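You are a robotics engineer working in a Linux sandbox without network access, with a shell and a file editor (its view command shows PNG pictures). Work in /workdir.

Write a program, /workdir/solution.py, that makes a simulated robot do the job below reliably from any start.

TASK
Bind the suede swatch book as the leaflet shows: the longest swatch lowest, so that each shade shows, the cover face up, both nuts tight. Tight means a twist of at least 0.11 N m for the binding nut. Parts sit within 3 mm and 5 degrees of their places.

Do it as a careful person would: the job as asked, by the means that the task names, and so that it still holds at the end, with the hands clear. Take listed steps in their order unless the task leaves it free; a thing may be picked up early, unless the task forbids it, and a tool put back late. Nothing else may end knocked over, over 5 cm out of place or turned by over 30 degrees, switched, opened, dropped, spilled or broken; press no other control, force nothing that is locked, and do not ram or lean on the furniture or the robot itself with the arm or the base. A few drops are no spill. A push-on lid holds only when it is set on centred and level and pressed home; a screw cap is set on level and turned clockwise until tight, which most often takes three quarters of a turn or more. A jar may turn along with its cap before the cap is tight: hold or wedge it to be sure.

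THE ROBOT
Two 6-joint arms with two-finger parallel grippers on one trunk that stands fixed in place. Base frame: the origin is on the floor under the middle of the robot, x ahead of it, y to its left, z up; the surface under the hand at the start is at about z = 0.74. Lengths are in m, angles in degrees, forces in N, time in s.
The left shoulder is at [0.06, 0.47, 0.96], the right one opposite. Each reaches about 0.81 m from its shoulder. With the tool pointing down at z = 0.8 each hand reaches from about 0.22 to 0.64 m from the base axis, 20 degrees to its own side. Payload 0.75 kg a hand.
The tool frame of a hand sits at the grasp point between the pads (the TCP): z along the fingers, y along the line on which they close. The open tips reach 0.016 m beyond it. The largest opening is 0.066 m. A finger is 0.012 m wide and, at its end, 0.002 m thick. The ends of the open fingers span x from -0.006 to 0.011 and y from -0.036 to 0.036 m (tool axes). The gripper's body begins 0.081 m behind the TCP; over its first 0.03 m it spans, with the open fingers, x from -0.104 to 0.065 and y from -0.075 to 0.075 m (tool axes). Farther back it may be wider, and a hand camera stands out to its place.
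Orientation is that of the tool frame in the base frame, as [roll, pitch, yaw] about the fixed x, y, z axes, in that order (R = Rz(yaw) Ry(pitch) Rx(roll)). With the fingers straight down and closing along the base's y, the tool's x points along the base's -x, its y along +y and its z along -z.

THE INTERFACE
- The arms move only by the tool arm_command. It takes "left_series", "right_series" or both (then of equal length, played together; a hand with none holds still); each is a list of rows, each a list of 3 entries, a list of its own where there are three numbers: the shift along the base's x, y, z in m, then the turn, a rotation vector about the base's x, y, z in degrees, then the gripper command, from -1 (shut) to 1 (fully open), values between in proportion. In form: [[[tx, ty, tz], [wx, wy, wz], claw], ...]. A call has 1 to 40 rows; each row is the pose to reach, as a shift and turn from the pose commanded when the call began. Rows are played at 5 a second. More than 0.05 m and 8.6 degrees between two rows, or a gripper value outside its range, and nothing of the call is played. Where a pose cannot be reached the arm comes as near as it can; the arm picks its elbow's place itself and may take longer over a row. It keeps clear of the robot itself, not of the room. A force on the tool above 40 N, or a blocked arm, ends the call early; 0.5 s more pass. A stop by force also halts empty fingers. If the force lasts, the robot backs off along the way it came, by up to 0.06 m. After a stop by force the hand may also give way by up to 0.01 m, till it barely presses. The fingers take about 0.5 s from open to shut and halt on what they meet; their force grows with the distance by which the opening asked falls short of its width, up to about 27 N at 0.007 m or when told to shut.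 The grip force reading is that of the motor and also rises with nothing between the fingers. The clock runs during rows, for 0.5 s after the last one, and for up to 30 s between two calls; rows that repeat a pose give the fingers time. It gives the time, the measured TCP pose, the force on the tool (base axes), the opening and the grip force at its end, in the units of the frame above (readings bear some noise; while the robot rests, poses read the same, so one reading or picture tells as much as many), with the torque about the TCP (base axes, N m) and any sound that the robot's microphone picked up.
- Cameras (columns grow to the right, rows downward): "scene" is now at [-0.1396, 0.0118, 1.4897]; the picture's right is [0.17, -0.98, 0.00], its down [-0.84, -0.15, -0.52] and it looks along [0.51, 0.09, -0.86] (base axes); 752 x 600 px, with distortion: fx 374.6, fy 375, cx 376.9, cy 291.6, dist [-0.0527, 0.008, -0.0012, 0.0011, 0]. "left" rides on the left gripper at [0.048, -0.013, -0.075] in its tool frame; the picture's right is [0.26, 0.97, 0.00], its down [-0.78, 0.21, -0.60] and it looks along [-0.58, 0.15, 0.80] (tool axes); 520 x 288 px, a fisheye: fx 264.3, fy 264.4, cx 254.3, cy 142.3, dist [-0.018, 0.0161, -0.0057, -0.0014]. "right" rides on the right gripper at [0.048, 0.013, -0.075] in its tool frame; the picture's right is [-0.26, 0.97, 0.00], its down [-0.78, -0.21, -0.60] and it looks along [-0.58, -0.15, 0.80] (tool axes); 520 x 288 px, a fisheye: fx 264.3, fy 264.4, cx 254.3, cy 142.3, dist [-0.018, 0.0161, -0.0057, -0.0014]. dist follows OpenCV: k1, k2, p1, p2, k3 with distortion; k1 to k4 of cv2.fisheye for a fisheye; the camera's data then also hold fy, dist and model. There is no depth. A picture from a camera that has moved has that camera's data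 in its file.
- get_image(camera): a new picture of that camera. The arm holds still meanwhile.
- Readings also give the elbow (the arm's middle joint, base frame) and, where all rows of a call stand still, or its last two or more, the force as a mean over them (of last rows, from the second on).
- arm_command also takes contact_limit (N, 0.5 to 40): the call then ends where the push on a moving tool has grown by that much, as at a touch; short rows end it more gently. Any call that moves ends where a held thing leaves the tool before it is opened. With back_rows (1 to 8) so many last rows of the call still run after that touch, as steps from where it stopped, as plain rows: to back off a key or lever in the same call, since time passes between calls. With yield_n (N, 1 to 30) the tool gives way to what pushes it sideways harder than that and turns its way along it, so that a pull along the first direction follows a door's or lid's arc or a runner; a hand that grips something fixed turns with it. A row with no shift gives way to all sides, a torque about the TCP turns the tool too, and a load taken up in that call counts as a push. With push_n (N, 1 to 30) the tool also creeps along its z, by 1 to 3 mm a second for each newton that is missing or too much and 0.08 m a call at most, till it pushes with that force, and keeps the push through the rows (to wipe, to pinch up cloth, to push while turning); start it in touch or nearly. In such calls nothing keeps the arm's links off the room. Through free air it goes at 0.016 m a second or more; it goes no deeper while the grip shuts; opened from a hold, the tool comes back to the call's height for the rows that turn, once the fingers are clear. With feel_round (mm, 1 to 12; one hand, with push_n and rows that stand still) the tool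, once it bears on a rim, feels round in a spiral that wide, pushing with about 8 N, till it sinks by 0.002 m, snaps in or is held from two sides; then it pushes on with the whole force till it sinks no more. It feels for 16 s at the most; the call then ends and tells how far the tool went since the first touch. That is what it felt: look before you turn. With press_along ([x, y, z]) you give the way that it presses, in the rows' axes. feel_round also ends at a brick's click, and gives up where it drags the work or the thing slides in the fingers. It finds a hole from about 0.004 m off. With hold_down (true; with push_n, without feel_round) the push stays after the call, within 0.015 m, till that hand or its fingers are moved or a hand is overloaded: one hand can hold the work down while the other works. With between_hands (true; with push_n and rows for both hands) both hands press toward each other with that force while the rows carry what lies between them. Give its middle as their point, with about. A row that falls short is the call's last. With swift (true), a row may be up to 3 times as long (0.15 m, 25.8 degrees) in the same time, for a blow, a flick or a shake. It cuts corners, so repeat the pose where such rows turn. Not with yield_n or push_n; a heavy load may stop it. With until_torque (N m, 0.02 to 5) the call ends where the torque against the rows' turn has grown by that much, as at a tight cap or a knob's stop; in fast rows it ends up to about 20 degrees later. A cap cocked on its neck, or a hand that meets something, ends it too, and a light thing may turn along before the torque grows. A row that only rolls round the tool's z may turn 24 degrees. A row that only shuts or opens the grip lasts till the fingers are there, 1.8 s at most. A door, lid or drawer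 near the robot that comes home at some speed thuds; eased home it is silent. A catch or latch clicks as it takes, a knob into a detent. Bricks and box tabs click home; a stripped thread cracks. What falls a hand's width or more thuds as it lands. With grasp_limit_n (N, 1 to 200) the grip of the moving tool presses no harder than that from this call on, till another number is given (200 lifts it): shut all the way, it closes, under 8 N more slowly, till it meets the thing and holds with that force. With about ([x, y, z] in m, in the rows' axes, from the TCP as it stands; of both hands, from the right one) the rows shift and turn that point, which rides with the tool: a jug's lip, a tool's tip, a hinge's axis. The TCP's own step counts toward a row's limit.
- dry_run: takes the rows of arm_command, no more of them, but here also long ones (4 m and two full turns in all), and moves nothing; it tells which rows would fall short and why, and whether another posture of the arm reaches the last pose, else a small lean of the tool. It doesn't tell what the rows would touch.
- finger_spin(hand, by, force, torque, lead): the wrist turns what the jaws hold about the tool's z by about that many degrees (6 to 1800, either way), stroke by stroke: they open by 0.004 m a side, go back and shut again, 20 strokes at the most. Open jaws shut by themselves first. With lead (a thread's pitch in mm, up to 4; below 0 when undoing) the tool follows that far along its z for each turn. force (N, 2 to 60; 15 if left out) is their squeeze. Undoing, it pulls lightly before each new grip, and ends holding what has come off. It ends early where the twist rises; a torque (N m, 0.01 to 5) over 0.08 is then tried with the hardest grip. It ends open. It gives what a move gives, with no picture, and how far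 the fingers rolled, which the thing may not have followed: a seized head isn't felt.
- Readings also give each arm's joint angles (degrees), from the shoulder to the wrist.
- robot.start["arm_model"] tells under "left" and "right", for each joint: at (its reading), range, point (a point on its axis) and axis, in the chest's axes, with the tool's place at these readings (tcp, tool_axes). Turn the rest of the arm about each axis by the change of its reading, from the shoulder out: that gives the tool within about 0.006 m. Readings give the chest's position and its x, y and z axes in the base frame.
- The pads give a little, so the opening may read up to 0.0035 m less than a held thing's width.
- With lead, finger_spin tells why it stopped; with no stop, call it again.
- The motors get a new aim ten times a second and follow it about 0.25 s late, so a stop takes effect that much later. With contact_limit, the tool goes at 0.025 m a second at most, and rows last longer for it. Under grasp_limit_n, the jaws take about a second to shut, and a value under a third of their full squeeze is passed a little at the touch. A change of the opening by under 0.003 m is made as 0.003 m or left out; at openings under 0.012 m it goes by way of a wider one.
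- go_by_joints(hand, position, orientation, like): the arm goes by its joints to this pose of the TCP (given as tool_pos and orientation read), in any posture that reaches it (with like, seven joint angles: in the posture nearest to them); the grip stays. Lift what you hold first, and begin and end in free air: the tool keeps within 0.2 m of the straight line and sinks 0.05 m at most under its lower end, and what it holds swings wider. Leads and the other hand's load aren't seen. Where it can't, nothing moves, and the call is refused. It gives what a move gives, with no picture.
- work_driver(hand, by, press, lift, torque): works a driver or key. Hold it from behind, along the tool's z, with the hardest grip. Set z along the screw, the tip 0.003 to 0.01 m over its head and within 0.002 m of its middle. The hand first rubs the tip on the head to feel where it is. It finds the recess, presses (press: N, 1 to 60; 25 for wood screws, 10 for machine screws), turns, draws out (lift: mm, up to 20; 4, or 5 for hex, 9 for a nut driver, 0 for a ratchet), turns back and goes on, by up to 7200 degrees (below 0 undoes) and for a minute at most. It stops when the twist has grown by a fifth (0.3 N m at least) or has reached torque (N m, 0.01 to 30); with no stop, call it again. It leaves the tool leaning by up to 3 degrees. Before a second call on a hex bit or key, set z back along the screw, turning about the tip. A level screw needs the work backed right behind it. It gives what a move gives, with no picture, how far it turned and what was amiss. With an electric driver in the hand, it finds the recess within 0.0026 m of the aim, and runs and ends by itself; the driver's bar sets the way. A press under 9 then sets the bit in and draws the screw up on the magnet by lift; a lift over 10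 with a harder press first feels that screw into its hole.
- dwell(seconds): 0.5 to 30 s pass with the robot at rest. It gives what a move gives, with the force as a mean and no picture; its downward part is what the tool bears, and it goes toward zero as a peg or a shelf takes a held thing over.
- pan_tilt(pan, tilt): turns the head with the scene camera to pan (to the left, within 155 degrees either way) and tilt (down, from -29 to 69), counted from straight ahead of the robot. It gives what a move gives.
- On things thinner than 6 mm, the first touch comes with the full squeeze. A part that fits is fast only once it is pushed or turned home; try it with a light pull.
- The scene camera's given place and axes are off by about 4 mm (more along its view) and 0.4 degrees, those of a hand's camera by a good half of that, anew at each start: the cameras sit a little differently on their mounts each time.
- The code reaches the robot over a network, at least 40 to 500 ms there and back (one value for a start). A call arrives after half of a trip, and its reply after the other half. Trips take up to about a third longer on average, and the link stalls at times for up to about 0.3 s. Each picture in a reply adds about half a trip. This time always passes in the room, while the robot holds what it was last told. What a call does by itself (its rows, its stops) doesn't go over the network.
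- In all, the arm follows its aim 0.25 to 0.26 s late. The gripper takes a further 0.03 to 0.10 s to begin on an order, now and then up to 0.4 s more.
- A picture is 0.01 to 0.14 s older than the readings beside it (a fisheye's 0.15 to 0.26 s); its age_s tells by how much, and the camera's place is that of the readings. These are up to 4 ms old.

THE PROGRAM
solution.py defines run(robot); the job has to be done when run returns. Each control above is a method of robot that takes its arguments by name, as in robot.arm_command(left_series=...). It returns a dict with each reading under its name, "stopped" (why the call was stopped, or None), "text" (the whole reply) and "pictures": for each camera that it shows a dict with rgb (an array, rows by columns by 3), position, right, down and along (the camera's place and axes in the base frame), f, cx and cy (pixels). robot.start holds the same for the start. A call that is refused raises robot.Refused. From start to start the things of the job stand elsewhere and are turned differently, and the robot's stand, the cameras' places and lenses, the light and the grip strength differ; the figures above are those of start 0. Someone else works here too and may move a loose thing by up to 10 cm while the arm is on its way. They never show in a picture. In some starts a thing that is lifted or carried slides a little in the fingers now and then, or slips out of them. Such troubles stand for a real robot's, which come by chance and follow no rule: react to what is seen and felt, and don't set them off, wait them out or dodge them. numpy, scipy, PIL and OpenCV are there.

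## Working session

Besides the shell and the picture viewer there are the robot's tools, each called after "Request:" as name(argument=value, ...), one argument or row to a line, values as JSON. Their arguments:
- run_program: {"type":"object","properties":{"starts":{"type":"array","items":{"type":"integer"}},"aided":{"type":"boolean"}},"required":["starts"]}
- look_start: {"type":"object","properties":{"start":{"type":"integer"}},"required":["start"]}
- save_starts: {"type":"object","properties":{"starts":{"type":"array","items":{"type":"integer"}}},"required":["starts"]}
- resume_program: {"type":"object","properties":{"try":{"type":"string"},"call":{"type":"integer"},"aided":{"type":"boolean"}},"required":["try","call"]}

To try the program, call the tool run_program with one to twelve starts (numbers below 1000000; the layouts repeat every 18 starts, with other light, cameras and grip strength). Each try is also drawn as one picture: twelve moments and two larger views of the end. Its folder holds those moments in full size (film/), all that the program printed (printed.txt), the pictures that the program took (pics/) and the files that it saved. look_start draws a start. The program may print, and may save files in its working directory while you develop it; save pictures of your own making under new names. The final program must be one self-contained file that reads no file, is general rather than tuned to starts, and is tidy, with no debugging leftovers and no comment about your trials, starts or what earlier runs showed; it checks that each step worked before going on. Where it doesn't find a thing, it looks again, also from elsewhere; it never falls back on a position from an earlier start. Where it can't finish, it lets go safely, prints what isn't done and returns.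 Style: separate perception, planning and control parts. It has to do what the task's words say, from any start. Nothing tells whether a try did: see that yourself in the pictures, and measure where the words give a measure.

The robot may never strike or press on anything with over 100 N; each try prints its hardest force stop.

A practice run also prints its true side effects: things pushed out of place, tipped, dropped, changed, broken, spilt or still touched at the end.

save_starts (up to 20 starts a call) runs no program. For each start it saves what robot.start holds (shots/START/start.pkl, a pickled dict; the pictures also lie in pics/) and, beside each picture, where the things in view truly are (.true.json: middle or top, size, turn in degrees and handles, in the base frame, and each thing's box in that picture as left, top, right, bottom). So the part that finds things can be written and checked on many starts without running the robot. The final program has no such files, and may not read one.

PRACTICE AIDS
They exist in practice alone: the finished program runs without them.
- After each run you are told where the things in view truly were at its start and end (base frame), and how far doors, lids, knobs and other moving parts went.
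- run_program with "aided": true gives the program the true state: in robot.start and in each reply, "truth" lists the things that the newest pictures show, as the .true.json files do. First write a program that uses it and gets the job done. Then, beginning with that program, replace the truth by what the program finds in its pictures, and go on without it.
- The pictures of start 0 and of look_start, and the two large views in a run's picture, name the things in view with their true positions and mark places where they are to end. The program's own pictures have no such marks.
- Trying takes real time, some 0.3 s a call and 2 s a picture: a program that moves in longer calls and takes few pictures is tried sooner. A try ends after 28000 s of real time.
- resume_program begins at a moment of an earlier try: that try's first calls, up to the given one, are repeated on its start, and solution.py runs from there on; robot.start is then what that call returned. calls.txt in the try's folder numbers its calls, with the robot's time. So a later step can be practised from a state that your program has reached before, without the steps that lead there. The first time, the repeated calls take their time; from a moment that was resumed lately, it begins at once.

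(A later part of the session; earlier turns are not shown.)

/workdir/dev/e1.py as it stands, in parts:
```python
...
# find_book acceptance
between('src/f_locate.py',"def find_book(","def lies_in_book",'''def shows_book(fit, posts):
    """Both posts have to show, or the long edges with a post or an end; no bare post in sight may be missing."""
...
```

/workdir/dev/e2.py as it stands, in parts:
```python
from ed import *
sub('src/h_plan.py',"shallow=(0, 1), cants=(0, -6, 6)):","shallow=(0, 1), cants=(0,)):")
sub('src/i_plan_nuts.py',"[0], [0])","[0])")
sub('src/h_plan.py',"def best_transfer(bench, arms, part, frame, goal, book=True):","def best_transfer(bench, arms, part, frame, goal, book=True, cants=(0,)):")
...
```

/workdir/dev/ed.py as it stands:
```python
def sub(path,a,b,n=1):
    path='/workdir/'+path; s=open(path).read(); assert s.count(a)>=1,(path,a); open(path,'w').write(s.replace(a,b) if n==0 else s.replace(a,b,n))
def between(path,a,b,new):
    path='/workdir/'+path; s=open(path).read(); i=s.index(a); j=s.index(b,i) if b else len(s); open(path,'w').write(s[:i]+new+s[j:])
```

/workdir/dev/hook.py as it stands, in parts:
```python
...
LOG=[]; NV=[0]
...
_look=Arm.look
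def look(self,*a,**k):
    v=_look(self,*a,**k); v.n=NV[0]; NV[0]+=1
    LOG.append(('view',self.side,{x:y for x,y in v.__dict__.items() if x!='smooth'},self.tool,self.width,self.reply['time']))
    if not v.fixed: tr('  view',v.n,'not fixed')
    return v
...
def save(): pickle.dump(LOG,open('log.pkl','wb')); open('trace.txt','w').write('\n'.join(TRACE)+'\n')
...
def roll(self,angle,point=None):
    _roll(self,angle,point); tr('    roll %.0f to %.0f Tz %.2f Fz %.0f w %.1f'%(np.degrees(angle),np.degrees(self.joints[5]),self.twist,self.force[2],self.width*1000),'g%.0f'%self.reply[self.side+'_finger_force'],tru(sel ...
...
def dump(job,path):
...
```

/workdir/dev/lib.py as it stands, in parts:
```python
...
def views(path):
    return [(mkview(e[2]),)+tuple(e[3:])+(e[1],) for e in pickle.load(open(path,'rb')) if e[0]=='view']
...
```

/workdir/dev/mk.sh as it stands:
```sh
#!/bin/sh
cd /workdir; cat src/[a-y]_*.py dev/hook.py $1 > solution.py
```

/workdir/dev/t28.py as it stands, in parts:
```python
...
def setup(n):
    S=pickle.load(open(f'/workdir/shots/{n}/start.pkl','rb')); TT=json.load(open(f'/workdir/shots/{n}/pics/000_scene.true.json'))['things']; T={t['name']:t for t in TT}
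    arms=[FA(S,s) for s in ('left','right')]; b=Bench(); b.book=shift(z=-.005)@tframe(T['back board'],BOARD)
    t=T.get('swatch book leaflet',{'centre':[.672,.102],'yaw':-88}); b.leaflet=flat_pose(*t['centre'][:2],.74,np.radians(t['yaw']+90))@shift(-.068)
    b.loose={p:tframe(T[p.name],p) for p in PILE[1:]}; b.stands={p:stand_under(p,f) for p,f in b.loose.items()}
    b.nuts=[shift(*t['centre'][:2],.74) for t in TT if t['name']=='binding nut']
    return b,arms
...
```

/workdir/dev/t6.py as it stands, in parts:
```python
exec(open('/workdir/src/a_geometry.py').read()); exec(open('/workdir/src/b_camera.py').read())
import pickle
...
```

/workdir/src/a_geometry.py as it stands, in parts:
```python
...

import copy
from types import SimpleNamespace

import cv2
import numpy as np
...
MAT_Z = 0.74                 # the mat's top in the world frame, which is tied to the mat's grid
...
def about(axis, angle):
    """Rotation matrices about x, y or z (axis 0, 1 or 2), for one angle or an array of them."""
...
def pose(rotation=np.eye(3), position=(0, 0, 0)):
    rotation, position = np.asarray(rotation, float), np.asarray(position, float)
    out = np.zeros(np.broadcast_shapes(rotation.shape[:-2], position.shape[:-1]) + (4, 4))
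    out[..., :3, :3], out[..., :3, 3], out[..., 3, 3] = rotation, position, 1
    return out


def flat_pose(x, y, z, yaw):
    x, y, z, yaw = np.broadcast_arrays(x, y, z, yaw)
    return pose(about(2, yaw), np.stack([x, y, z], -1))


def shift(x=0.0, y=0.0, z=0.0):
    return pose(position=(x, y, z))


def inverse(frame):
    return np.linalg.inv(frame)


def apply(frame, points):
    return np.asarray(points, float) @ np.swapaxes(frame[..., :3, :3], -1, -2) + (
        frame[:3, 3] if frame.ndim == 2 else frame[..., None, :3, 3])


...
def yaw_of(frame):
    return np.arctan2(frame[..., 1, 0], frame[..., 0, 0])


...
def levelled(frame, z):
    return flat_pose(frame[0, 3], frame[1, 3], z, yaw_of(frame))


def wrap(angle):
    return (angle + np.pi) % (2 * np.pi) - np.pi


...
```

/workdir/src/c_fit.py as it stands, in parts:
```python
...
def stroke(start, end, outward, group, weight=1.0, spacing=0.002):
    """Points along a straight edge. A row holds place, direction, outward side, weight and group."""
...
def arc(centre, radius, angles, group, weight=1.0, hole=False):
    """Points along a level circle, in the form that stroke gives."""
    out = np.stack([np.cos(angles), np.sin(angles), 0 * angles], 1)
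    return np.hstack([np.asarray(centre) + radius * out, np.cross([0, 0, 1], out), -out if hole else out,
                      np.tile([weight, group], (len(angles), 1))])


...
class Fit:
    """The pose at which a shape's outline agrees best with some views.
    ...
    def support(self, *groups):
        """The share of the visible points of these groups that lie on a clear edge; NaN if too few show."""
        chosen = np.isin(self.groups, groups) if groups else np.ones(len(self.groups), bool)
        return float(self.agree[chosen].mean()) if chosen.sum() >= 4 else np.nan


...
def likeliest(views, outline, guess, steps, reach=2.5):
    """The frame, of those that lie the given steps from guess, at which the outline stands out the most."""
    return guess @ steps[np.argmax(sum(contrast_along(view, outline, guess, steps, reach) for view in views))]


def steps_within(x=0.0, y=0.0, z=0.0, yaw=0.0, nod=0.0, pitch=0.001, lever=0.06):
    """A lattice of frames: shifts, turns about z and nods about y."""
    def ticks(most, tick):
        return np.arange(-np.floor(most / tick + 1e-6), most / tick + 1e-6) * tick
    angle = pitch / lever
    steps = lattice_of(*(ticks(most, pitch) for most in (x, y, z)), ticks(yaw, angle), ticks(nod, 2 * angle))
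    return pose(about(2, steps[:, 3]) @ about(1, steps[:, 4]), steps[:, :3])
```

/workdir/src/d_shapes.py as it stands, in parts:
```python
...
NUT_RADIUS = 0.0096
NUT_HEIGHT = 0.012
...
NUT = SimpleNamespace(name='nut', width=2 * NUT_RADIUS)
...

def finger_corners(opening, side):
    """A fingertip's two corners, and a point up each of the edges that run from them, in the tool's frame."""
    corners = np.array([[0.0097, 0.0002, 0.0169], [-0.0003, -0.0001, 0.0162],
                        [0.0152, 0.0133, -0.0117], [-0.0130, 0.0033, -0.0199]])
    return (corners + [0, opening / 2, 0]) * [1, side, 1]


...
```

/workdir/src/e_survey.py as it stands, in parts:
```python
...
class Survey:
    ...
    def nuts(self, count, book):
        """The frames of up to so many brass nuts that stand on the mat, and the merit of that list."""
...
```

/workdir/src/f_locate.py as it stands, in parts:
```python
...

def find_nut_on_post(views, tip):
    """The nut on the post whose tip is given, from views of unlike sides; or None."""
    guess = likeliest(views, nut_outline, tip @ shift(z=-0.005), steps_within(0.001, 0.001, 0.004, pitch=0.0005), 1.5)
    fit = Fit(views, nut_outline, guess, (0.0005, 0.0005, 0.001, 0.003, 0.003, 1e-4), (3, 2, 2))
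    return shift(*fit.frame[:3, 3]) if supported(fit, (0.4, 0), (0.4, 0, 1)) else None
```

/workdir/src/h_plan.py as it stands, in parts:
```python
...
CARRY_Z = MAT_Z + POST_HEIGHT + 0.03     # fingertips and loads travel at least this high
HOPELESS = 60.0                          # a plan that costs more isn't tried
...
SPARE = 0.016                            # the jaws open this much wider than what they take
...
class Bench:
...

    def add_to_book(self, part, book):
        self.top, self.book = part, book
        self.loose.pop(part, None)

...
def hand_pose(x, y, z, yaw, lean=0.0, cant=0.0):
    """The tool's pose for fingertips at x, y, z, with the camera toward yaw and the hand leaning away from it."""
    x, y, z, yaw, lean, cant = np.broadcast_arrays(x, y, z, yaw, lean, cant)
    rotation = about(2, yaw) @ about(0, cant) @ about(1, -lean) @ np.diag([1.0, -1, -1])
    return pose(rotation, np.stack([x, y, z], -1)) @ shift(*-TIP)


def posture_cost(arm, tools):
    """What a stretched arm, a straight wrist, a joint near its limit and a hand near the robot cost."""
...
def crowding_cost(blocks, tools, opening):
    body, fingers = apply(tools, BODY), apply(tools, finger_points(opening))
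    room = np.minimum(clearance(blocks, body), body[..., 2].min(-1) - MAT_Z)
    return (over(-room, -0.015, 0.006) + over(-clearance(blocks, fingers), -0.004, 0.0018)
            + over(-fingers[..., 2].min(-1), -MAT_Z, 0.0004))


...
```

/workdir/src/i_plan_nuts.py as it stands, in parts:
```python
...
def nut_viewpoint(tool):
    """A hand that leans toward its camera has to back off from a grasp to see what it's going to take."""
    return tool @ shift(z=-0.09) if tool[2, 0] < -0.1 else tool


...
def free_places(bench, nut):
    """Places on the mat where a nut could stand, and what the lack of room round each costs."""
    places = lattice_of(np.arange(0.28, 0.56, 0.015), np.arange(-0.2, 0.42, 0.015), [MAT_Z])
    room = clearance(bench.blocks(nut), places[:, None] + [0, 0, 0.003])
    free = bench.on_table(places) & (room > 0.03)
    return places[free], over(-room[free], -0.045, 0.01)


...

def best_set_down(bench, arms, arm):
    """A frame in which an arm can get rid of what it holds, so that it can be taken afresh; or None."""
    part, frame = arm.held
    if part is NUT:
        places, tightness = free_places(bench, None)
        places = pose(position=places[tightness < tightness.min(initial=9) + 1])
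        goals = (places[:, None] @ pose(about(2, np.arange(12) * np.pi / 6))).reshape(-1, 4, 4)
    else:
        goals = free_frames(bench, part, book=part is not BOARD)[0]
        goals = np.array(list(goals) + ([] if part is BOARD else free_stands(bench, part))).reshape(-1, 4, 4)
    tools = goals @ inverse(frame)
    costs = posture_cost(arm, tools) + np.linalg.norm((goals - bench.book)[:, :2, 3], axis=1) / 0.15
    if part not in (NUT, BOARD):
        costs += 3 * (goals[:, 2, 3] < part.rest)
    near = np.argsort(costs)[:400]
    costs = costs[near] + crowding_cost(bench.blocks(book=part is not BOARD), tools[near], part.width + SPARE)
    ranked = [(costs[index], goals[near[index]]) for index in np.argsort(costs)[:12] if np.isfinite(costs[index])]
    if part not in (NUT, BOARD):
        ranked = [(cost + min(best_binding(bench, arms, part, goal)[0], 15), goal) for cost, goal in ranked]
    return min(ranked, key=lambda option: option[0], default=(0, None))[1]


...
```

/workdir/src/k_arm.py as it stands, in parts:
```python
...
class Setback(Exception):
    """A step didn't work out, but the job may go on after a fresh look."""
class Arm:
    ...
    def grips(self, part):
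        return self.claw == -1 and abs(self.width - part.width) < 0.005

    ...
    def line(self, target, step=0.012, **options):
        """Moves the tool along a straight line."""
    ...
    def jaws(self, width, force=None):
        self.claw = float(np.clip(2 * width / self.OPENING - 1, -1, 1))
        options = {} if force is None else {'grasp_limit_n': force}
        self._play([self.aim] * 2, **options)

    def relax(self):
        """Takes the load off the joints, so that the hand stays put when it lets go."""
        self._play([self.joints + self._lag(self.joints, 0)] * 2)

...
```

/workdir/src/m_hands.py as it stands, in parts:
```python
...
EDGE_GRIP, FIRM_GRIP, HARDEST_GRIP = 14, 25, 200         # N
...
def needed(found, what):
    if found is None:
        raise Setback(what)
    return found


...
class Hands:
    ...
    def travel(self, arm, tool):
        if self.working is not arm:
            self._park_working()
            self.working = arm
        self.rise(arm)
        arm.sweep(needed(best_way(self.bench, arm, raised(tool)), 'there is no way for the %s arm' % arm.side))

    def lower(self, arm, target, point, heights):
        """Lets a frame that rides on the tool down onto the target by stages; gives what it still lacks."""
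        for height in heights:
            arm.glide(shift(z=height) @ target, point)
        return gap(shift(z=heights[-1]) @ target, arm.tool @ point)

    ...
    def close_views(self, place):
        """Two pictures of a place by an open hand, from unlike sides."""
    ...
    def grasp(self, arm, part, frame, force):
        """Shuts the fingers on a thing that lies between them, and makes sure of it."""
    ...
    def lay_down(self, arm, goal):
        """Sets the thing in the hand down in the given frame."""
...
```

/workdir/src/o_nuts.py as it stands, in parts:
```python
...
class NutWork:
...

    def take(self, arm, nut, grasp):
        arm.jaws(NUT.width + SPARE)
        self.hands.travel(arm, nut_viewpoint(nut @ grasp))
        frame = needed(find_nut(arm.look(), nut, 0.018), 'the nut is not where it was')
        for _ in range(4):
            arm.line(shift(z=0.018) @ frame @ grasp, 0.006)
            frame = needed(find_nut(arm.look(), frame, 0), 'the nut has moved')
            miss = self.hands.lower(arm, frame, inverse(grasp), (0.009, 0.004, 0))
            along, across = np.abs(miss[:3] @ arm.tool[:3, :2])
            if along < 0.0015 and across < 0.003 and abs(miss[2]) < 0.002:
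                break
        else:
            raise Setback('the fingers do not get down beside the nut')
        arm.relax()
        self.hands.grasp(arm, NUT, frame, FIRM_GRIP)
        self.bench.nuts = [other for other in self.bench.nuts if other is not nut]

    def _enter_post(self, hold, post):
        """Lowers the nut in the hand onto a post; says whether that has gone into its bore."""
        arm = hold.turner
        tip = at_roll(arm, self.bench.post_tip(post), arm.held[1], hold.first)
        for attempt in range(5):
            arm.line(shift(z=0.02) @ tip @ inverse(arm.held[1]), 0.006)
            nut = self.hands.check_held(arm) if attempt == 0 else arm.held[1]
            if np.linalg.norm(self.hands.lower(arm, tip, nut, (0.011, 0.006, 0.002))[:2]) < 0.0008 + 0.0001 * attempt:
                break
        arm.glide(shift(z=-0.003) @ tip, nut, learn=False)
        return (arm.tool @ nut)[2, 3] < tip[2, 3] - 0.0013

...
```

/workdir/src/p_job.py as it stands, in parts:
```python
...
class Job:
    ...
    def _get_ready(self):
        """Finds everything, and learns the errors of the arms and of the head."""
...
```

View /tmp/a.png

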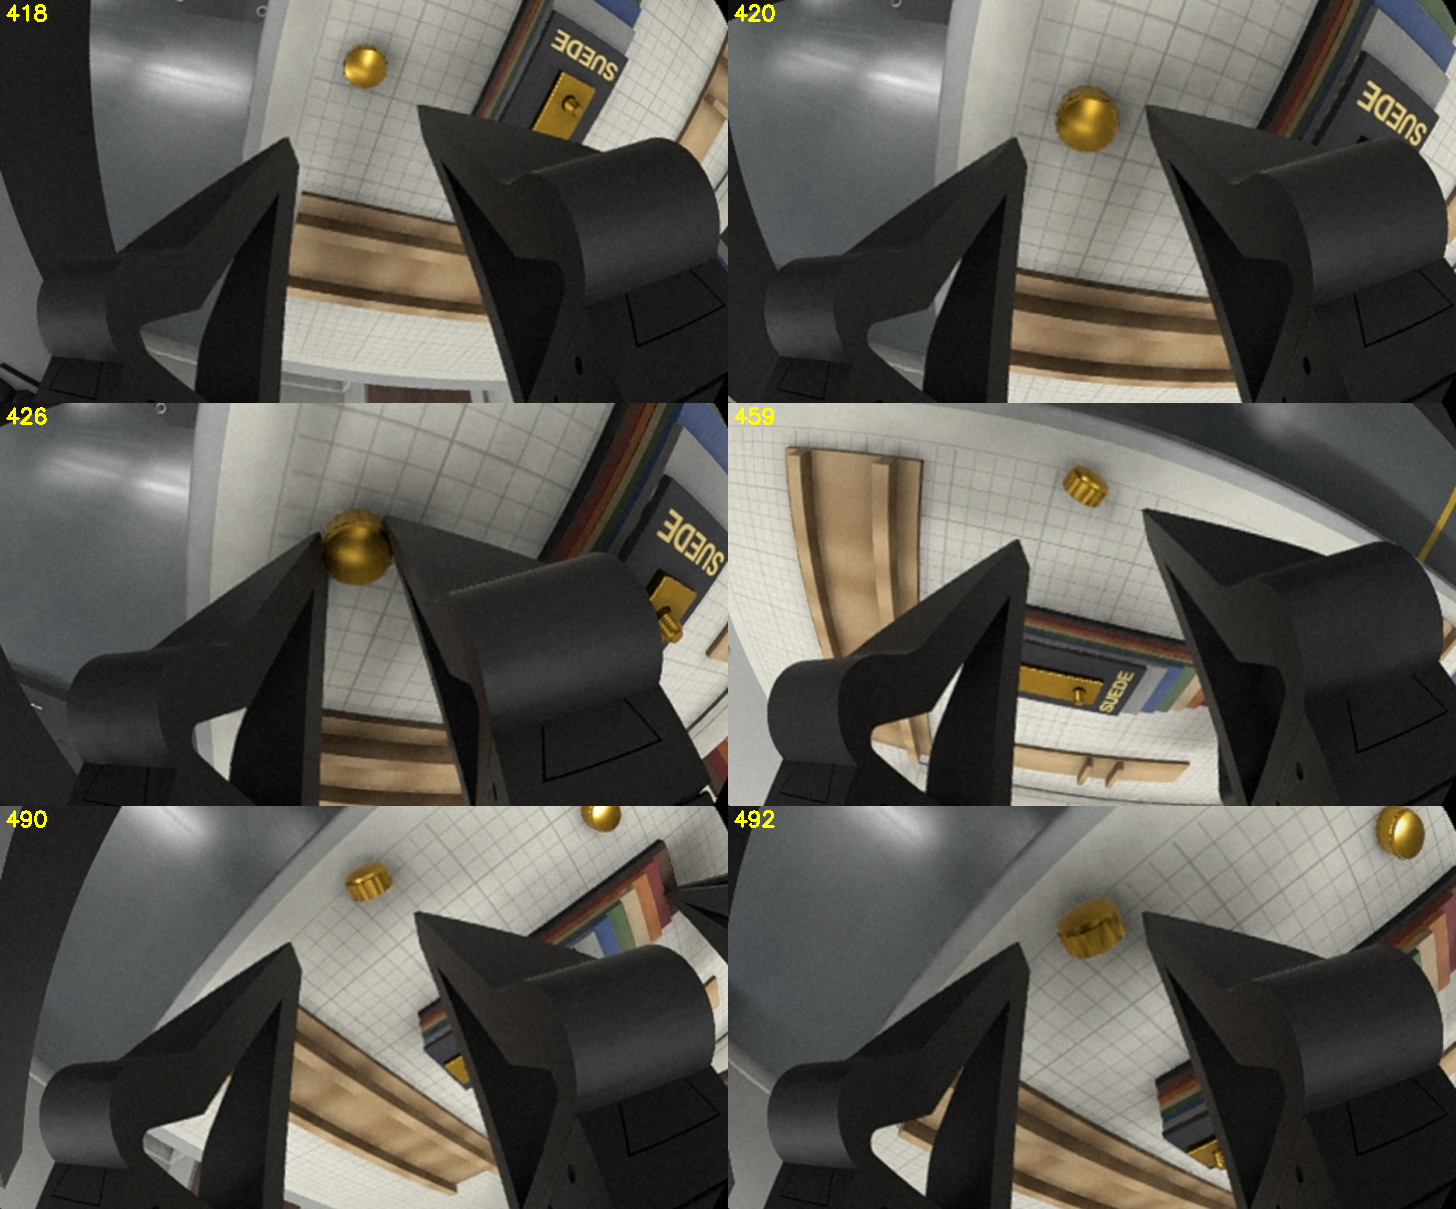

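```bash
cd /workdir/dev; cat > e_tmp.py <<'E'
from ed import *
sub('src/d_shapes.py','''def finger_corners(opening, side):''','''# How a nut may rest: its own frame in a level one on the mat under its middle. On its side, its dome is toward x.
STANDING = np.eye(4)
ON_ITS_SIDE = pose(about(1, np.pi / 2), (-NUT_HEIGHT / 2, 0, NUT_RADIUS))
ON_ITS_HEAD = pose(about(1, np.pi), (0, 0, NUT_HEIGHT))


def resting_outline(attitude):
    """The outline of a nut that rests in the given attitude."""
    rings = (0, NUT_RADIUS), (NUT_HEIGHT - 0.002, NUT_RADIUS - 0.0004), (NUT_HEIGHT - 0.0003, NUT_RADIUS / 2)
    points = np.vstack([arc((0, 0, z), radius, np.arange(24) * np.pi / 12, 0)[:, :3] for z, radius in rings])
    points = apply(attitude, points)
    middle = points.mean(0)

    def outline(eye):
        seen = (points - eye) @ np.linalg.svd((middle - eye)[None])[2].T
        rim = points[cv2.convexHull((seen[:, 1:] / seen[:, :1]).astype(np.float32), returnPoints=False)[:, 0]]
        return np.vstack([stroke(a, b, (a + b) / 2 - middle, 0, 1, 0.001) for a, b in zip(rim, np.roll(rim, 1, 0))])
    return outline


def finger_corners(opening, side):''')
sub('src/f_locate.py','''def find_nut_on_post(''','''def fit_resting(views, attitude, guess, reach):
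    """The fit of a nut that rests on the mat in the given attitude, within reach of guess."""
    outline = resting_outline(attitude)
    guess = likeliest(views, outline, guess, steps_within(reach, reach, pitch=0.0015))
    return Fit(views, outline, guess, (0.004, 0.004, 0.0002, 0.003, 0.003, 0.15 if attitude is ON_ITS_SIDE else 1e-4))


def find_resting(view, guess, reach, attitude):
    """The level frame of a nut that rests in the given attitude, or None."""
    fit = fit_resting([view], attitude, guess, max(reach, 0.003))
    return fit.frame if fit.support() > 0.3 else None


def find_nut_on_post(''')
sub('src/i_plan_nuts.py','''def best_set_down(''','''def tipping_grasps(height, yaws, lean):
    """Grasps across the middle of a nut, which is at the given height over a level frame."""
    return hand_pose(0, 0, height, yaws, lean) @ shift(z=0.004)


def best_tipping(bench, arms, nut, attitude):
    """The cheapest way to take a fallen nut and set it down with the hand leaning the other way, or None.

    Let go like that, a nut that was on its side settles on its base, and one that was on its head on its side.
    """
    lying, around = attitude is ON_ITS_SIDE, np.arange(12) * np.pi / 6
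    blocks, opening = bench.blocks(nut), NUT.width + SPARE
    places, tightness = free_places(bench, nut)
    spots, liking = pose(position=places), tightness + np.linalg.norm(places - nut[:3, 3], axis=1) / 0.1
    pairs = np.radians([(-35, 55), (-35, 40), (-20, 55)] + lying * [(-25, 35), (-10, 50)])
    best, least = None, HOPELESS
    for arm, (first, last) in itertools.product(arms, np.vstack([pairs, pairs[:, ::-1]])):
        short = np.pi / 2 - abs(last - first)
        tilt = short if lying else np.pi / 2 + short
        yaws = [0 if last > first else np.pi] if lying else around
        grasps = tipping_grasps(NUT_RADIUS if lying else NUT_HEIGHT / 2 + 0.002, yaws, first)
        taking = 0.5 * posture_cost(arm, nut @ grasps) + crowding_cost(blocks, nut @ grasps, opening) + 4 * short
        if taking.min() >= least:
            continue
        ends = tipping_grasps(NUT_RADIUS * np.sin(tilt) + NUT_HEIGHT / 2 * abs(np.cos(tilt)), around, last)
        tools = spots[:, None] @ ends
        placing = liking[:, None] + 0.5 * posture_cost(arm, tools)
        spot, end = np.unravel_index(np.argsort(placing, None)[:150], placing.shape)
        costs = taking.min() + placing[spot, end] + crowding_cost(blocks, tools[spot, end], opening)
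        if costs.min() < least:
            index, least = np.argmin(costs), costs.min()
            best = SimpleNamespace(arm=arm, grasp=grasps[np.argmin(taking)], end=ends[end[index]],
                                   goal=spots[spot[index]], cost=least)
    return best


def best_set_down(''')
sub('src/a_geometry.py','import copy\n','import copy\nimport functools\nimport itertools\n')
between('src/o_nuts.py','    def take(self, arm, nut, grasp):','    def _enter_post','''    def _reach_for(self, arm, nut, grasp, find):
        """Brings the open fingers down beside a nut on the mat; gives its frame."""
        arm.jaws(NUT.width + SPARE)
        self.hands.travel(arm, nut_viewpoint(nut @ grasp))
        frame = needed(find(arm.look(), nut, 0.018), 'the nut is not where it was')
        for _ in range(4):
            arm.line(shift(z=0.018) @ frame @ grasp, 0.006)
            frame = needed(find(arm.look(), frame, 0), 'the nut has moved')
            miss = self.hands.lower(arm, frame, inverse(grasp), (0.009, 0.004, 0))
            along, across = np.abs(miss[:3] @ arm.tool[:3, :2])
            if along < 0.0015 and across < 0.003 and abs(miss[2]) < 0.002:
                arm.relax()
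                return frame
        raise Setback('the fingers do not get down beside the nut')

    def take(self, arm, nut, grasp):
        self.hands.grasp(arm, NUT, self._reach_for(arm, nut, grasp, find_nut), FIRM_GRIP)
        self.bench.forget(nut)

    def tip_over(self, nut, attitude, tipping):
        """Turns a fallen nut toward standing."""
        arm = tipping.arm
        self._reach_for(arm, nut, tipping.grasp, functools.partial(find_resting, attitude=attitude))
        arm.jaws(0, FIRM_GRIP)
        if not arm.grips(NUT):
            raise Setback('the fingers have missed the fallen nut')
        arm.held = NUT, inverse(tipping.end)
        self.bench.forget(nut)
        self.hands.lay_down(arm, tipping.goal)

''')
sub('src/h_plan.py','''    def add_to_book(self''','''    def forget(self, nut):
        self.nuts = [other for other in self.nuts if other is not nut]

    def add_to_book(self''')
sub('dev/hook.py',"v=_look(self,*a,**k); v.n=NV[0]","nf=len(self.calibration.fixes) and self.calibration.fixes[-1]; v=_look(self,*a,**k); v.fixed=bool(self.calibration.fixes) and self.calibration.fixes[-1] is not nf; v.n=NV[0]")
E
python e_tmp.py; rm e_tmp.py
cat > x18.py <<'E'
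def nut_truth(reply): return [(np.round(np.array(t['centre'])*1000).astype(int).tolist(),t.get('tilt'),t['yaw']) for t in reply.get('truth') or [] if t['name']=='binding nut']
def shots(job,label,yaws):
    H,b=job.hands,job.bench; nut=b.nuts[-1]; views=H.close_views(nut[:3,3]); arm=H.working
    for y in yaws:
        tool=hand_pose(nut[0,3]+0.085*np.cos(y),nut[1,3]+0.085*np.sin(y),CARRY_Z,y,0)
        if np.isfinite(posture_cost(arm,tool)):
            try: H.travel(arm,tool); views.append(arm.look())
            except Setback: pass
    side=max((fit_resting(views[:2],ON_ITS_SIDE,nut@flat_pose(0,0,0,y),0.02) for y in np.arange(12)*np.pi/12),key=lambda f:f.support())
    up=fit_resting(views[:2],STANDING,nut,0.02)
    LOG.append(('nut',label,[v.n for v in views],nut,nut_truth(arm.reply)))
    print(label,'side %.2f up %.2f'%(side.support(),up.support()),nut[:2,3]*1000,nut_truth(arm.reply))
    return side,up
def run(robot):
    try:
        job=Job(robot); H,b,N=job.hands,job.bench,job.nuts; job._get_ready(); dump(job,'ready.pkl')
        b.nuts.sort(key=lambda n:-np.linalg.norm(n[:2,3]-[.4,.1]))
        side,up=shots(job,'up',[]); b.nuts[-1]=levelled(up.frame,MAT_Z)
        att=ON_ITS_HEAD
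        for label,sign in (('side1',-1),('head',0),('side2',1),('up2',0)):
            nut=b.nuts[-1]; t=best_tipping(b,job.arms,nut,att)
            if t is None: print('no tipping'); break
            moved=t.goal@t.end@inverse(t.grasp); axis=moved[:3,2]; dome=np.arctan2(axis[1],axis[0])+(np.pi if sign>0 else 0)
            print(' ',t.arm.side,'cost %.1f'%t.cost,'leans %.0f %.0f'%(np.degrees(np.arcsin(t.grasp[2,0])),np.degrees(np.arcsin(t.end[2,0]))),'dome %.0f'%np.degrees(wrap(dome)))
            N.tip_over(nut,att,t)
            side,up=shots(job,label,[dome,dome+np.pi] if sign else []); LOG.append(('dome',dome))
            if sign:
                f=levelled(side.frame,MAT_Z)
                if np.cos(yaw_of(f)-dome)*sign<0: f=f@flat_pose(0,0,0,np.pi)
                b.nuts[-1],att=f,ON_ITS_SIDE
            else: b.nuts[-1],att=levelled(up.frame,MAT_Z),ON_ITS_HEAD
    except Exception: print(traceback.format_exc()[-500:])
    save()
E
cat > t68.py <<'E'
from t28 import *
for n in range(0,18,2):
    b,arms=setup(n); out='%2d'%n
    for nut in list(b.nuts):
        t0=time.time(); t=best_tipping(b,arms,nut,ON_ITS_HEAD); out+=' | (%d,%d) head %s side'%(*nut[:2,3]*1000,'--' if t is None else '%.0f'%t.cost)
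        for y in range(0,360,60):
            k=[i for i,x in enumerate(b.nuts) if np.allclose(x[:2,3],nut[:2,3])][0]; b.nuts[k]=nut@flat_pose(0,0,0,np.radians(y))
            t=best_tipping(b,arms,b.nuts[k],ON_ITS_SIDE); out+=' %s'%('--' if t is None else '%.0f'%t.cost)
        out+=' %.1fs'%((time.time()-t0)/7)
    print(out)
E
python t68.py; cd ..; dev/mk.sh dev/x18.py; python dev/chk.py
```

```text
 0 | (348,222) head 6 side 3 3 8 4 3 3 0.2s | (576,32) head 9 side -- -- 7 -- -- -- 0.1s
 2 | (438,128) head 6 side 4 2 5 3 3 44 0.2s | (613,-146) head 9 side -- -- -- 6 6 -- 0.1s
 4 | (414,121) head 6 side 3 2 44 3 3 5 0.2s | (407,165) head 6 side 3 3 10 4 4 4 0.2s
 6 | (652,275) head 10 side -- -- 4 13 -- -- 0.1s | (479,177) head 6 side 44 3 4 4 3 44 0.2s
 8 | (479,229) head 6 side 3 2 4 4 2 3 0.2s | (575,146) head 7 side -- -- 9 4 -- -- 0.1s
10 | (653,-171) head 11 side -- -- -- 9 8 -- 0.1s | (302,156) head 6 side 3 2 44 5 3 4 0.2s
12 | (416,4) head 6 side -- 4 3 3 3 4 0.2s | (615,-169) head 9 side -- -- -- 8 5 -- 0.1s
14 | (443,230) head 6 side 3 3 5 4 3 3 0.2s | (470,49) head 6 side -- 4 3 3 5 -- 0.2s
16 | (439,124) head 6 side 5 3 5 3 3 44 0.2s | (303,275) head 6 side 3 2 12 6 3 4 0.2s
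unused sg
unused restore
checked
```

Request:
run_program(
  starts=[307,209,204,305],
  aided=true,
)

```text
start 307: the program ran to its end; ended at 371 s after 152 calls; force stops 0; side effects: none; picture: runs/061_start307/film.png
truly, at the start (base frame, m): back board middle [0.446, 0.062, 0.763], turned 76.0 degrees; brown swatch middle [0.466, -0.187, 0.758], turned -89.0 degrees; red swatch middle [0.379, 0.259, 0.758], turned -95.0 degrees; orange swatch middle [0.316, -0.19, 0.758], turned -89.0 degrees; beige swatch middle [0.528, 0.246, 0.758], turned -95.0 degrees; green swatch middle [0.304, 0.266, 0.758], turned -95.0 degrees; blue swatch middle [0.541, -0.186, 0.758], turned -89.0 degrees; grey swatch middle [0.454, 0.253, 0.758], turned -95.0 degrees; front cover middle [0.391, -0.189, 0.758], turned -89.0 degrees; binding plate middle [0.528, 0.016, 0.757], turned -88.0 degrees; binding nut middle [0.301, -0.067, 0.746], turned -86.0 degrees; binding nut middle [0.327, 0.046, 0.746], turned -24.0 degrees; swatch rack middle [0.428, -0.188, 0.748], turned -89.0 degrees; swatch rack middle [0.416, 0.256, 0.748], turned -95.0 degrees; plate rest middle [0.528, 0.016, 0.747], turned -88.0 degrees; swatch book leaflet middle [0.67, 0.042, 0.885], turned -93.0 degrees
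truly, at the end (base frame, m): back board middle [0.446, 0.062, 0.763], turned 76.0 degrees; brown swatch middle [0.466, -0.187, 0.758], turned -89.0 degrees; red swatch middle [0.379, 0.259, 0.758], turned -95.0 degrees; orange swatch middle [0.316, -0.19, 0.758], turned -89.0 degrees; beige swatch middle [0.528, 0.246, 0.758], turned -95.0 degrees; green swatch middle [0.304, 0.266, 0.758], turned -95.0 degrees; blue swatch middle [0.541, -0.186, 0.758], turned -89.0 degrees; grey swatch middle [0.454, 0.253, 0.758], turned -95.0 degrees; front cover middle [0.391, -0.189, 0.758], turned -89.0 degrees; binding plate middle [0.528, 0.016, 0.757], turned -88.0 degrees; binding nut middle [0.301, -0.067, 0.746], turned -86.0 degrees; binding nut middle [0.365, 0.068, 0.746], turned -32.0 degrees; plate rest middle [0.528, 0.016, 0.747], turned -88.0 degrees; swatch rack middle [0.416, 0.256, 0.748], turned -95.0 degrees; swatch rack middle [0.428, -0.188, 0.748], turned -89.0 degrees; swatch book leaflet middle [0.67, 0.042, 0.885], turned -93.0 degrees
up side 0.48 up 0.79 [329.8  47.1] [([301, -67, 746], 0, -86.0), ([327, 46, 746], 0, -24.0)]
  left cost 5.9 leans -35 40 dome 60
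side1 side 0.44 up 0.63 [325.0  40.0] [([301, -67, 746], 0, -86.0), ([337, 53, 746], 180, 123.0)]
  left cost 2.4 leans -25 35 dome -150
head side 0.49 up 0.68 [355.0  70.0] []
  left cost 5.9 leans -35 40 dome -120
side2 side 0.59 up 0.42 [370.0  70.0] [([301, -67, 746], 0, -86.0), ([365, 72, 749], 89, 155.0)]
  left cost 2.9 leans -25 35 dome -150
up2 side 0.49 up 0.77 [370.0  70.0] [([301, -67, 746], 0, -86.0), ([365, 68, 746], 0, -32.0)]

start 209: the program ran to its end; ended at 367 s after 154 calls; force stops 0; side effects: none; picture: runs/061_start209/film.png
truly, at the start (base frame, m): back board middle [0.373, 0.152, 0.763], turned 55.0 degrees; brown swatch middle [0.463, -0.108, 0.758], turned -87.0 degrees; red swatch middle [0.403, 0.374, 0.758], turned -83.0 degrees; orange swatch middle [0.313, -0.115, 0.758], turned -87.0 degrees; beige swatch middle [0.552, 0.391, 0.758], turned -83.0 degrees; green swatch middle [0.329, 0.365, 0.758], turned -83.0 degrees; blue swatch middle [0.538, -0.105, 0.758], turned -87.0 degrees; grey swatch middle [0.478, 0.382, 0.758], turned -83.0 degrees; front cover middle [0.388, -0.111, 0.758], turned -87.0 degrees; binding plate middle [0.528, 0.212, 0.757], turned -90.0 degrees; binding nut middle [0.372, 0.017, 0.746], turned 153.0 degrees; binding nut middle [0.513, 0.085, 0.746], turned -162.0 degrees; swatch rack middle [0.44, 0.378, 0.748], turned -83.0 degrees; plate rest middle [0.528, 0.212, 0.747], turned -90.0 degrees; swatch rack middle [0.426, -0.11, 0.748], turned -87.0 degrees; brass letter middle [0.392, 0.552, 0.763], turned -90.0 degrees
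truly, at the end (base frame, m): back board middle [0.373, 0.152, 0.763], turned 55.0 degrees; brown swatch middle [0.463, -0.108, 0.758], turned -87.0 degrees; red swatch middle [0.403, 0.374, 0.758], turned -83.0 degrees; orange swatch middle [0.313, -0.115, 0.758], turned -87.0 degrees; green swatch middle [0.329, 0.365, 0.758], turned -83.0 degrees; blue swatch middle [0.538, -0.105, 0.758], turned -87.0 degrees; grey swatch middle [0.478, 0.382, 0.758], turned -83.0 degrees; front cover middle [0.388, -0.111, 0.758], turned -87.0 degrees; binding plate middle [0.528, 0.212, 0.757], turned -90.0 degrees; binding nut middle [0.363, 0.013, 0.746], turned 154.0 degrees; binding nut middle [0.513, 0.085, 0.746], turned -162.0 degrees; swatch rack middle [0.426, -0.11, 0.748], turned -87.0 degrees; plate rest middle [0.528, 0.212, 0.747], turned -90.0 degrees; swatch book leaflet middle [0.67, 0.067, 0.885], turned -91.0 degrees; swatch rack middle [0.44, 0.378, 0.748], turned -83.0 degrees
up side 0.45 up 0.74 [374.8  26.8] [([372, 17, 746], 0, 153.0), ([513, 85, 746], 0, -162.0)]
  left cost 5.9 leans -35 40 dome -180
side1 side 0.63 up 0.34 [370.0  25.0] [([368, 15, 749], 89, -88.0), ([513, 85, 746], 0, -162.0)]
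  left cost 44.6 leans -10 50 dome -180
head side 0.43 up 0.62 [370.0  25.0] []
  left cost 5.9 leans -35 40 dome 0
side2 side 0.56 up 0.31 [370.0  25.0] [([366, 15, 749], 89, 91.0), ([513, 85, 746], 0, -162.0)]
  left cost 44.5 leans -10 50 dome -180
up2 side 0.48 up 0.74 [370.0  25.0] [([363, 13, 746], 0, 154.0), ([513, 85, 746], 0, -162.0)]

start 204: the program ran to its end; ended at 414 s after 159 calls; force stops 0; side effects: none; picture: runs/061_start204/film.png
truly, at the start (base frame, m): back board middle [0.405, 0.059, 0.763], turned -128.0 degrees; brown swatch middle [0.459, -0.203, 0.758], turned -91.0 degrees; red swatch middle [0.413, 0.275, 0.758], turned -86.0 degrees; orange swatch middle [0.309, -0.201, 0.758], turned -91.0 degrees; beige swatch middle [0.563, 0.285, 0.758], turned -86.0 degrees; green swatch middle [0.338, 0.27, 0.758], turned -86.0 degrees; blue swatch middle [0.534, -0.204, 0.758], turned -91.0 degrees; grey swatch middle [0.488, 0.28, 0.758], turned -86.0 degrees; front cover middle [0.384, -0.202, 0.758], turned -91.0 degrees; binding plate middle [0.531, 0.025, 0.757], turned -91.0 degrees; binding nut middle [0.652, 0.275, 0.746], turned 59.0 degrees; binding nut middle [0.479, 0.177, 0.746], turned 116.0 degrees; swatch rack middle [0.421, -0.202, 0.748], turned -91.0 degrees; swatch rack middle [0.45, 0.277, 0.748], turned -86.0 degrees; plate rest middle [0.531, 0.025, 0.747], turned -91.0 degrees; swatch book leaflet middle [0.679, 0.02, 0.885], turned -90.0 degrees
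truly, at the end (base frame, m): back board middle [0.405, 0.059, 0.763], turned -128.0 degrees; brown swatch middle [0.459, -0.203, 0.758], turned -91.0 degrees; red swatch middle [0.413, 0.275, 0.758], turned -86.0 degrees; orange swatch middle [0.309, -0.201, 0.758], turned -91.0 degrees; beige swatch middle [0.563, 0.285, 0.758], turned -86.0 degrees; green swatch middle [0.338, 0.27, 0.758], turned -86.0 degrees; blue swatch middle [0.534, -0.204, 0.758], turned -91.0 degrees; grey swatch middle [0.488, 0.28, 0.758], turned -86.0 degrees; front cover middle [0.384, -0.202, 0.758], turned -91.0 degrees; binding plate middle [0.531, 0.025, 0.757], turned -91.0 degrees; binding nut middle [0.652, 0.275, 0.746], turned 59.0 degrees; binding nut middle [0.384, 0.141, 0.746], turned 98.0 degrees; swatch rack middle [0.45, 0.277, 0.748], turned -86.0 degrees; plate rest middle [0.531, 0.025, 0.747], turned -91.0 degrees; swatch book leaflet middle [0.679, 0.02, 0.885], turned -90.0 degrees; brass letter middle [0.392, 0.452, 0.763], turned -90.0 degrees
up side 0.43 up 0.80 [480.3 166.8] [([652, 275, 746], 0, 59.0), ([479, 177, 746], 0, 116.0)]
  left cost 6.2 leans -35 40 dome 90
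side1 side 0.66 up 0.37 [490.0 175.0] [([652, 275, 746], 0, 59.0), ([490, 184, 749], 89, 0.0)]
  left cost 5.4 leans -25 35 dome -150
head side 0.46 up 0.50 [385.0 130.0] [([652, 275, 746], 0, 59.0), ([382, 139, 746], 180, -172.0)]
  left cost 5.9 leans -35 40 dome 30
side2 side 0.70 up 0.35 [385.0 130.0] [([652, 275, 746], 0, 59.0), ([383, 137, 749], 89, 124.0)]
  left cost 2.2 leans -25 35 dome -150
up2 side 0.46 up 0.70 [385.0 130.0] [([652, 275, 746], 0, 59.0), ([384, 141, 746], 0, 98.0)]

start 305: the program ran to its end; ended at 335 s after 150 calls; force stops 0; side effects: none; picture: runs/061_start305/film.png
truly, at the start (base frame, m): back board middle [0.432, 0.119, 0.763], turned 75.0 degrees; brown swatch middle [0.481, -0.157, 0.758], turned -99.0 degrees; red swatch middle [0.391, 0.366, 0.758], turned -92.0 degrees; orange swatch middle [0.333, -0.132, 0.758], turned -99.0 degrees; beige swatch middle [0.541, 0.36, 0.758], turned -92.0 degrees; green swatch middle [0.316, 0.369, 0.758], turned -92.0 degrees; blue swatch middle [0.555, -0.169, 0.758], turned -99.0 degrees; grey swatch middle [0.466, 0.363, 0.758], turned -92.0 degrees; front cover middle [0.407, -0.145, 0.758], turned -99.0 degrees; binding plate middle [0.555, 0.105, 0.757], turned -90.0 degrees; binding nut middle [0.332, 0.189, 0.746], turned -80.0 degrees; binding nut middle [0.296, 0.063, 0.746], turned 123.0 degrees; swatch rack middle [0.444, -0.151, 0.748], turned -99.0 degrees; swatch rack middle [0.429, 0.364, 0.748], turned -92.0 degrees; plate rest middle [0.555, 0.105, 0.747], turned -90.0 degrees; swatch book leaflet middle [0.679, 0.12, 0.885], turned -90.0 degrees
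truly, at the end (base frame, m): back board middle [0.432, 0.119, 0.763], turned 75.0 degrees; brown swatch middle [0.481, -0.157, 0.758], turned -99.0 degrees; red swatch middle [0.391, 0.366, 0.758], turned -92.0 degrees; orange swatch middle [0.333, -0.132, 0.758], turned -99.0 degrees; beige swatch middle [0.541, 0.36, 0.758], turned -92.0 degrees; green swatch middle [0.316, 0.369, 0.758], turned -92.0 degrees; blue swatch middle [0.555, -0.169, 0.758], turned -99.0 degrees; grey swatch middle [0.466, 0.363, 0.758], turned -92.0 degrees; front cover middle [0.407, -0.145, 0.758], turned -99.0 degrees; binding plate middle [0.555, 0.105, 0.757], turned -90.0 degrees; binding nut middle [0.324, 0.185, 0.746], turned -83.0 degrees; binding nut middle [0.296, 0.063, 0.746], turned 123.0 degrees; swatch rack middle [0.429, 0.364, 0.748], turned -92.0 degrees; plate rest middle [0.555, 0.105, 0.747], turned -90.0 degrees; swatch book leaflet middle [0.679, 0.12, 0.885], turned -90.0 degrees; brass letter middle [0.392, 0.552, 0.763], turned -90.0 degrees
up side 0.45 up 0.77 [345.4 179.0] [([332, 189, 746], 0, -80.0), ([296, 63, 746], 0, 123.0)]
  left cost 5.9 leans -35 40 dome -120
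side1 side 0.52 up 0.40 [340.0 175.0] [([330, 184, 749], 89, -29.0), ([296, 63, 746], 0, 123.0)]
  left cost 2.2 leans -25 35 dome 30
head side 0.49 up 0.53 [340.0 175.0] [([332, 187, 746], 180, 142.0), ([296, 63, 746], 0, 123.0)]
  left cost 5.9 leans -35 40 dome 60
side2 side 0.71 up 0.36 [340.0 175.0] [([326, 183, 749], 89, 150.0), ([296, 63, 746], 0, 123.0)]
  left cost 2.2 leans -25 35 dome 30
up2 side 0.47 up 0.78 [340.0 175.0] [([324, 185, 746], 0, -83.0), ([296, 63, 746], 0, 123.0)]
```

```bash
cd /workdir && ls && ls src dev keep && wc -l src/*.py && ls runs | tail -30
```

```text
dev
keep
pics
runs
shots
solution.py
src
start0
dev:
base.py
cam.py
chk.py
e1.py
e2.py
ed.py
fv.py
hook.py
k1.pkl
k3.pkl
k7.pkl
k_arm_v1.py
kin.py
lib.py
mk.sh
mkr.sh
none.py
sm.py
st.py
t1.py
t10.py
t11.py
t12.py
t13.py
t14.py
t15.py
t16.py
t17.py
t18.py
t19.py
t2.py
t20.py
t21.py
t22.py
t23.py
t24.py
t25.py
t26.py
t27.py
t28.py
t3.py
t30.py
t31.py
t32.py
t33.py
t34.py
t35.py
t36.py
t37.py
t38.py
t39.py
t4.py
t40.py
t5.py
t50.py
t51.py
t52.py
t53.py
t54.py
t55.py
t56.py
t57.py
t58.py
t59.py
t6.py
t60.py
t61.py
t62.py
t63.py
t64.py
t65.py
t66.py
t67.py
t68.py
t7.py
t8.py
t9.py
vw.py
x1.py
x10.py
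x11.py
x12.py
x13.py
x14.py
x15.py
x16.py
x17.py
x18.py
x2.py
x3.py
x4.py
x5.py
x6.py
x7.py
x8.py
x9.py

keep:
solution_060.py
src_060

src:
a_geometry.py
b_camera.py
c_fit.py
d_shapes.py
e_survey.py
f_locate.py
h_plan.py
i_plan_nuts.py
k_arm.py
m_hands.py
n_flats.py
o_nuts.py
p_job.py
   183 src/a_geometry.py
   261 src/b_camera.py
   118 src/c_fit.py
   181 src/d_shapes.py
   217 src/e_survey.py
   124 src/f_locate.py
   376 src/h_plan.py
   238 src/i_plan_nuts.py
   229 src/k_arm.py
   174 src/m_hands.py
    97 src/n_flats.py
   163 src/o_nuts.py
   211 src/p_job.py
  2572 total
058_start12
058_start13
058_start14
058_start15
058_start17
058_start9
059_start200
059_start201
059_start202
059_start203
059_start204
059_start205
059_start206
059_start207
059_start208
059_start209
060_start300
060_start301
060_start302
060_start303
060_start304
060_start305
060_start306
060_start307
060_start308
060_start309
061_start204
061_start209
061_start305
061_start307
```

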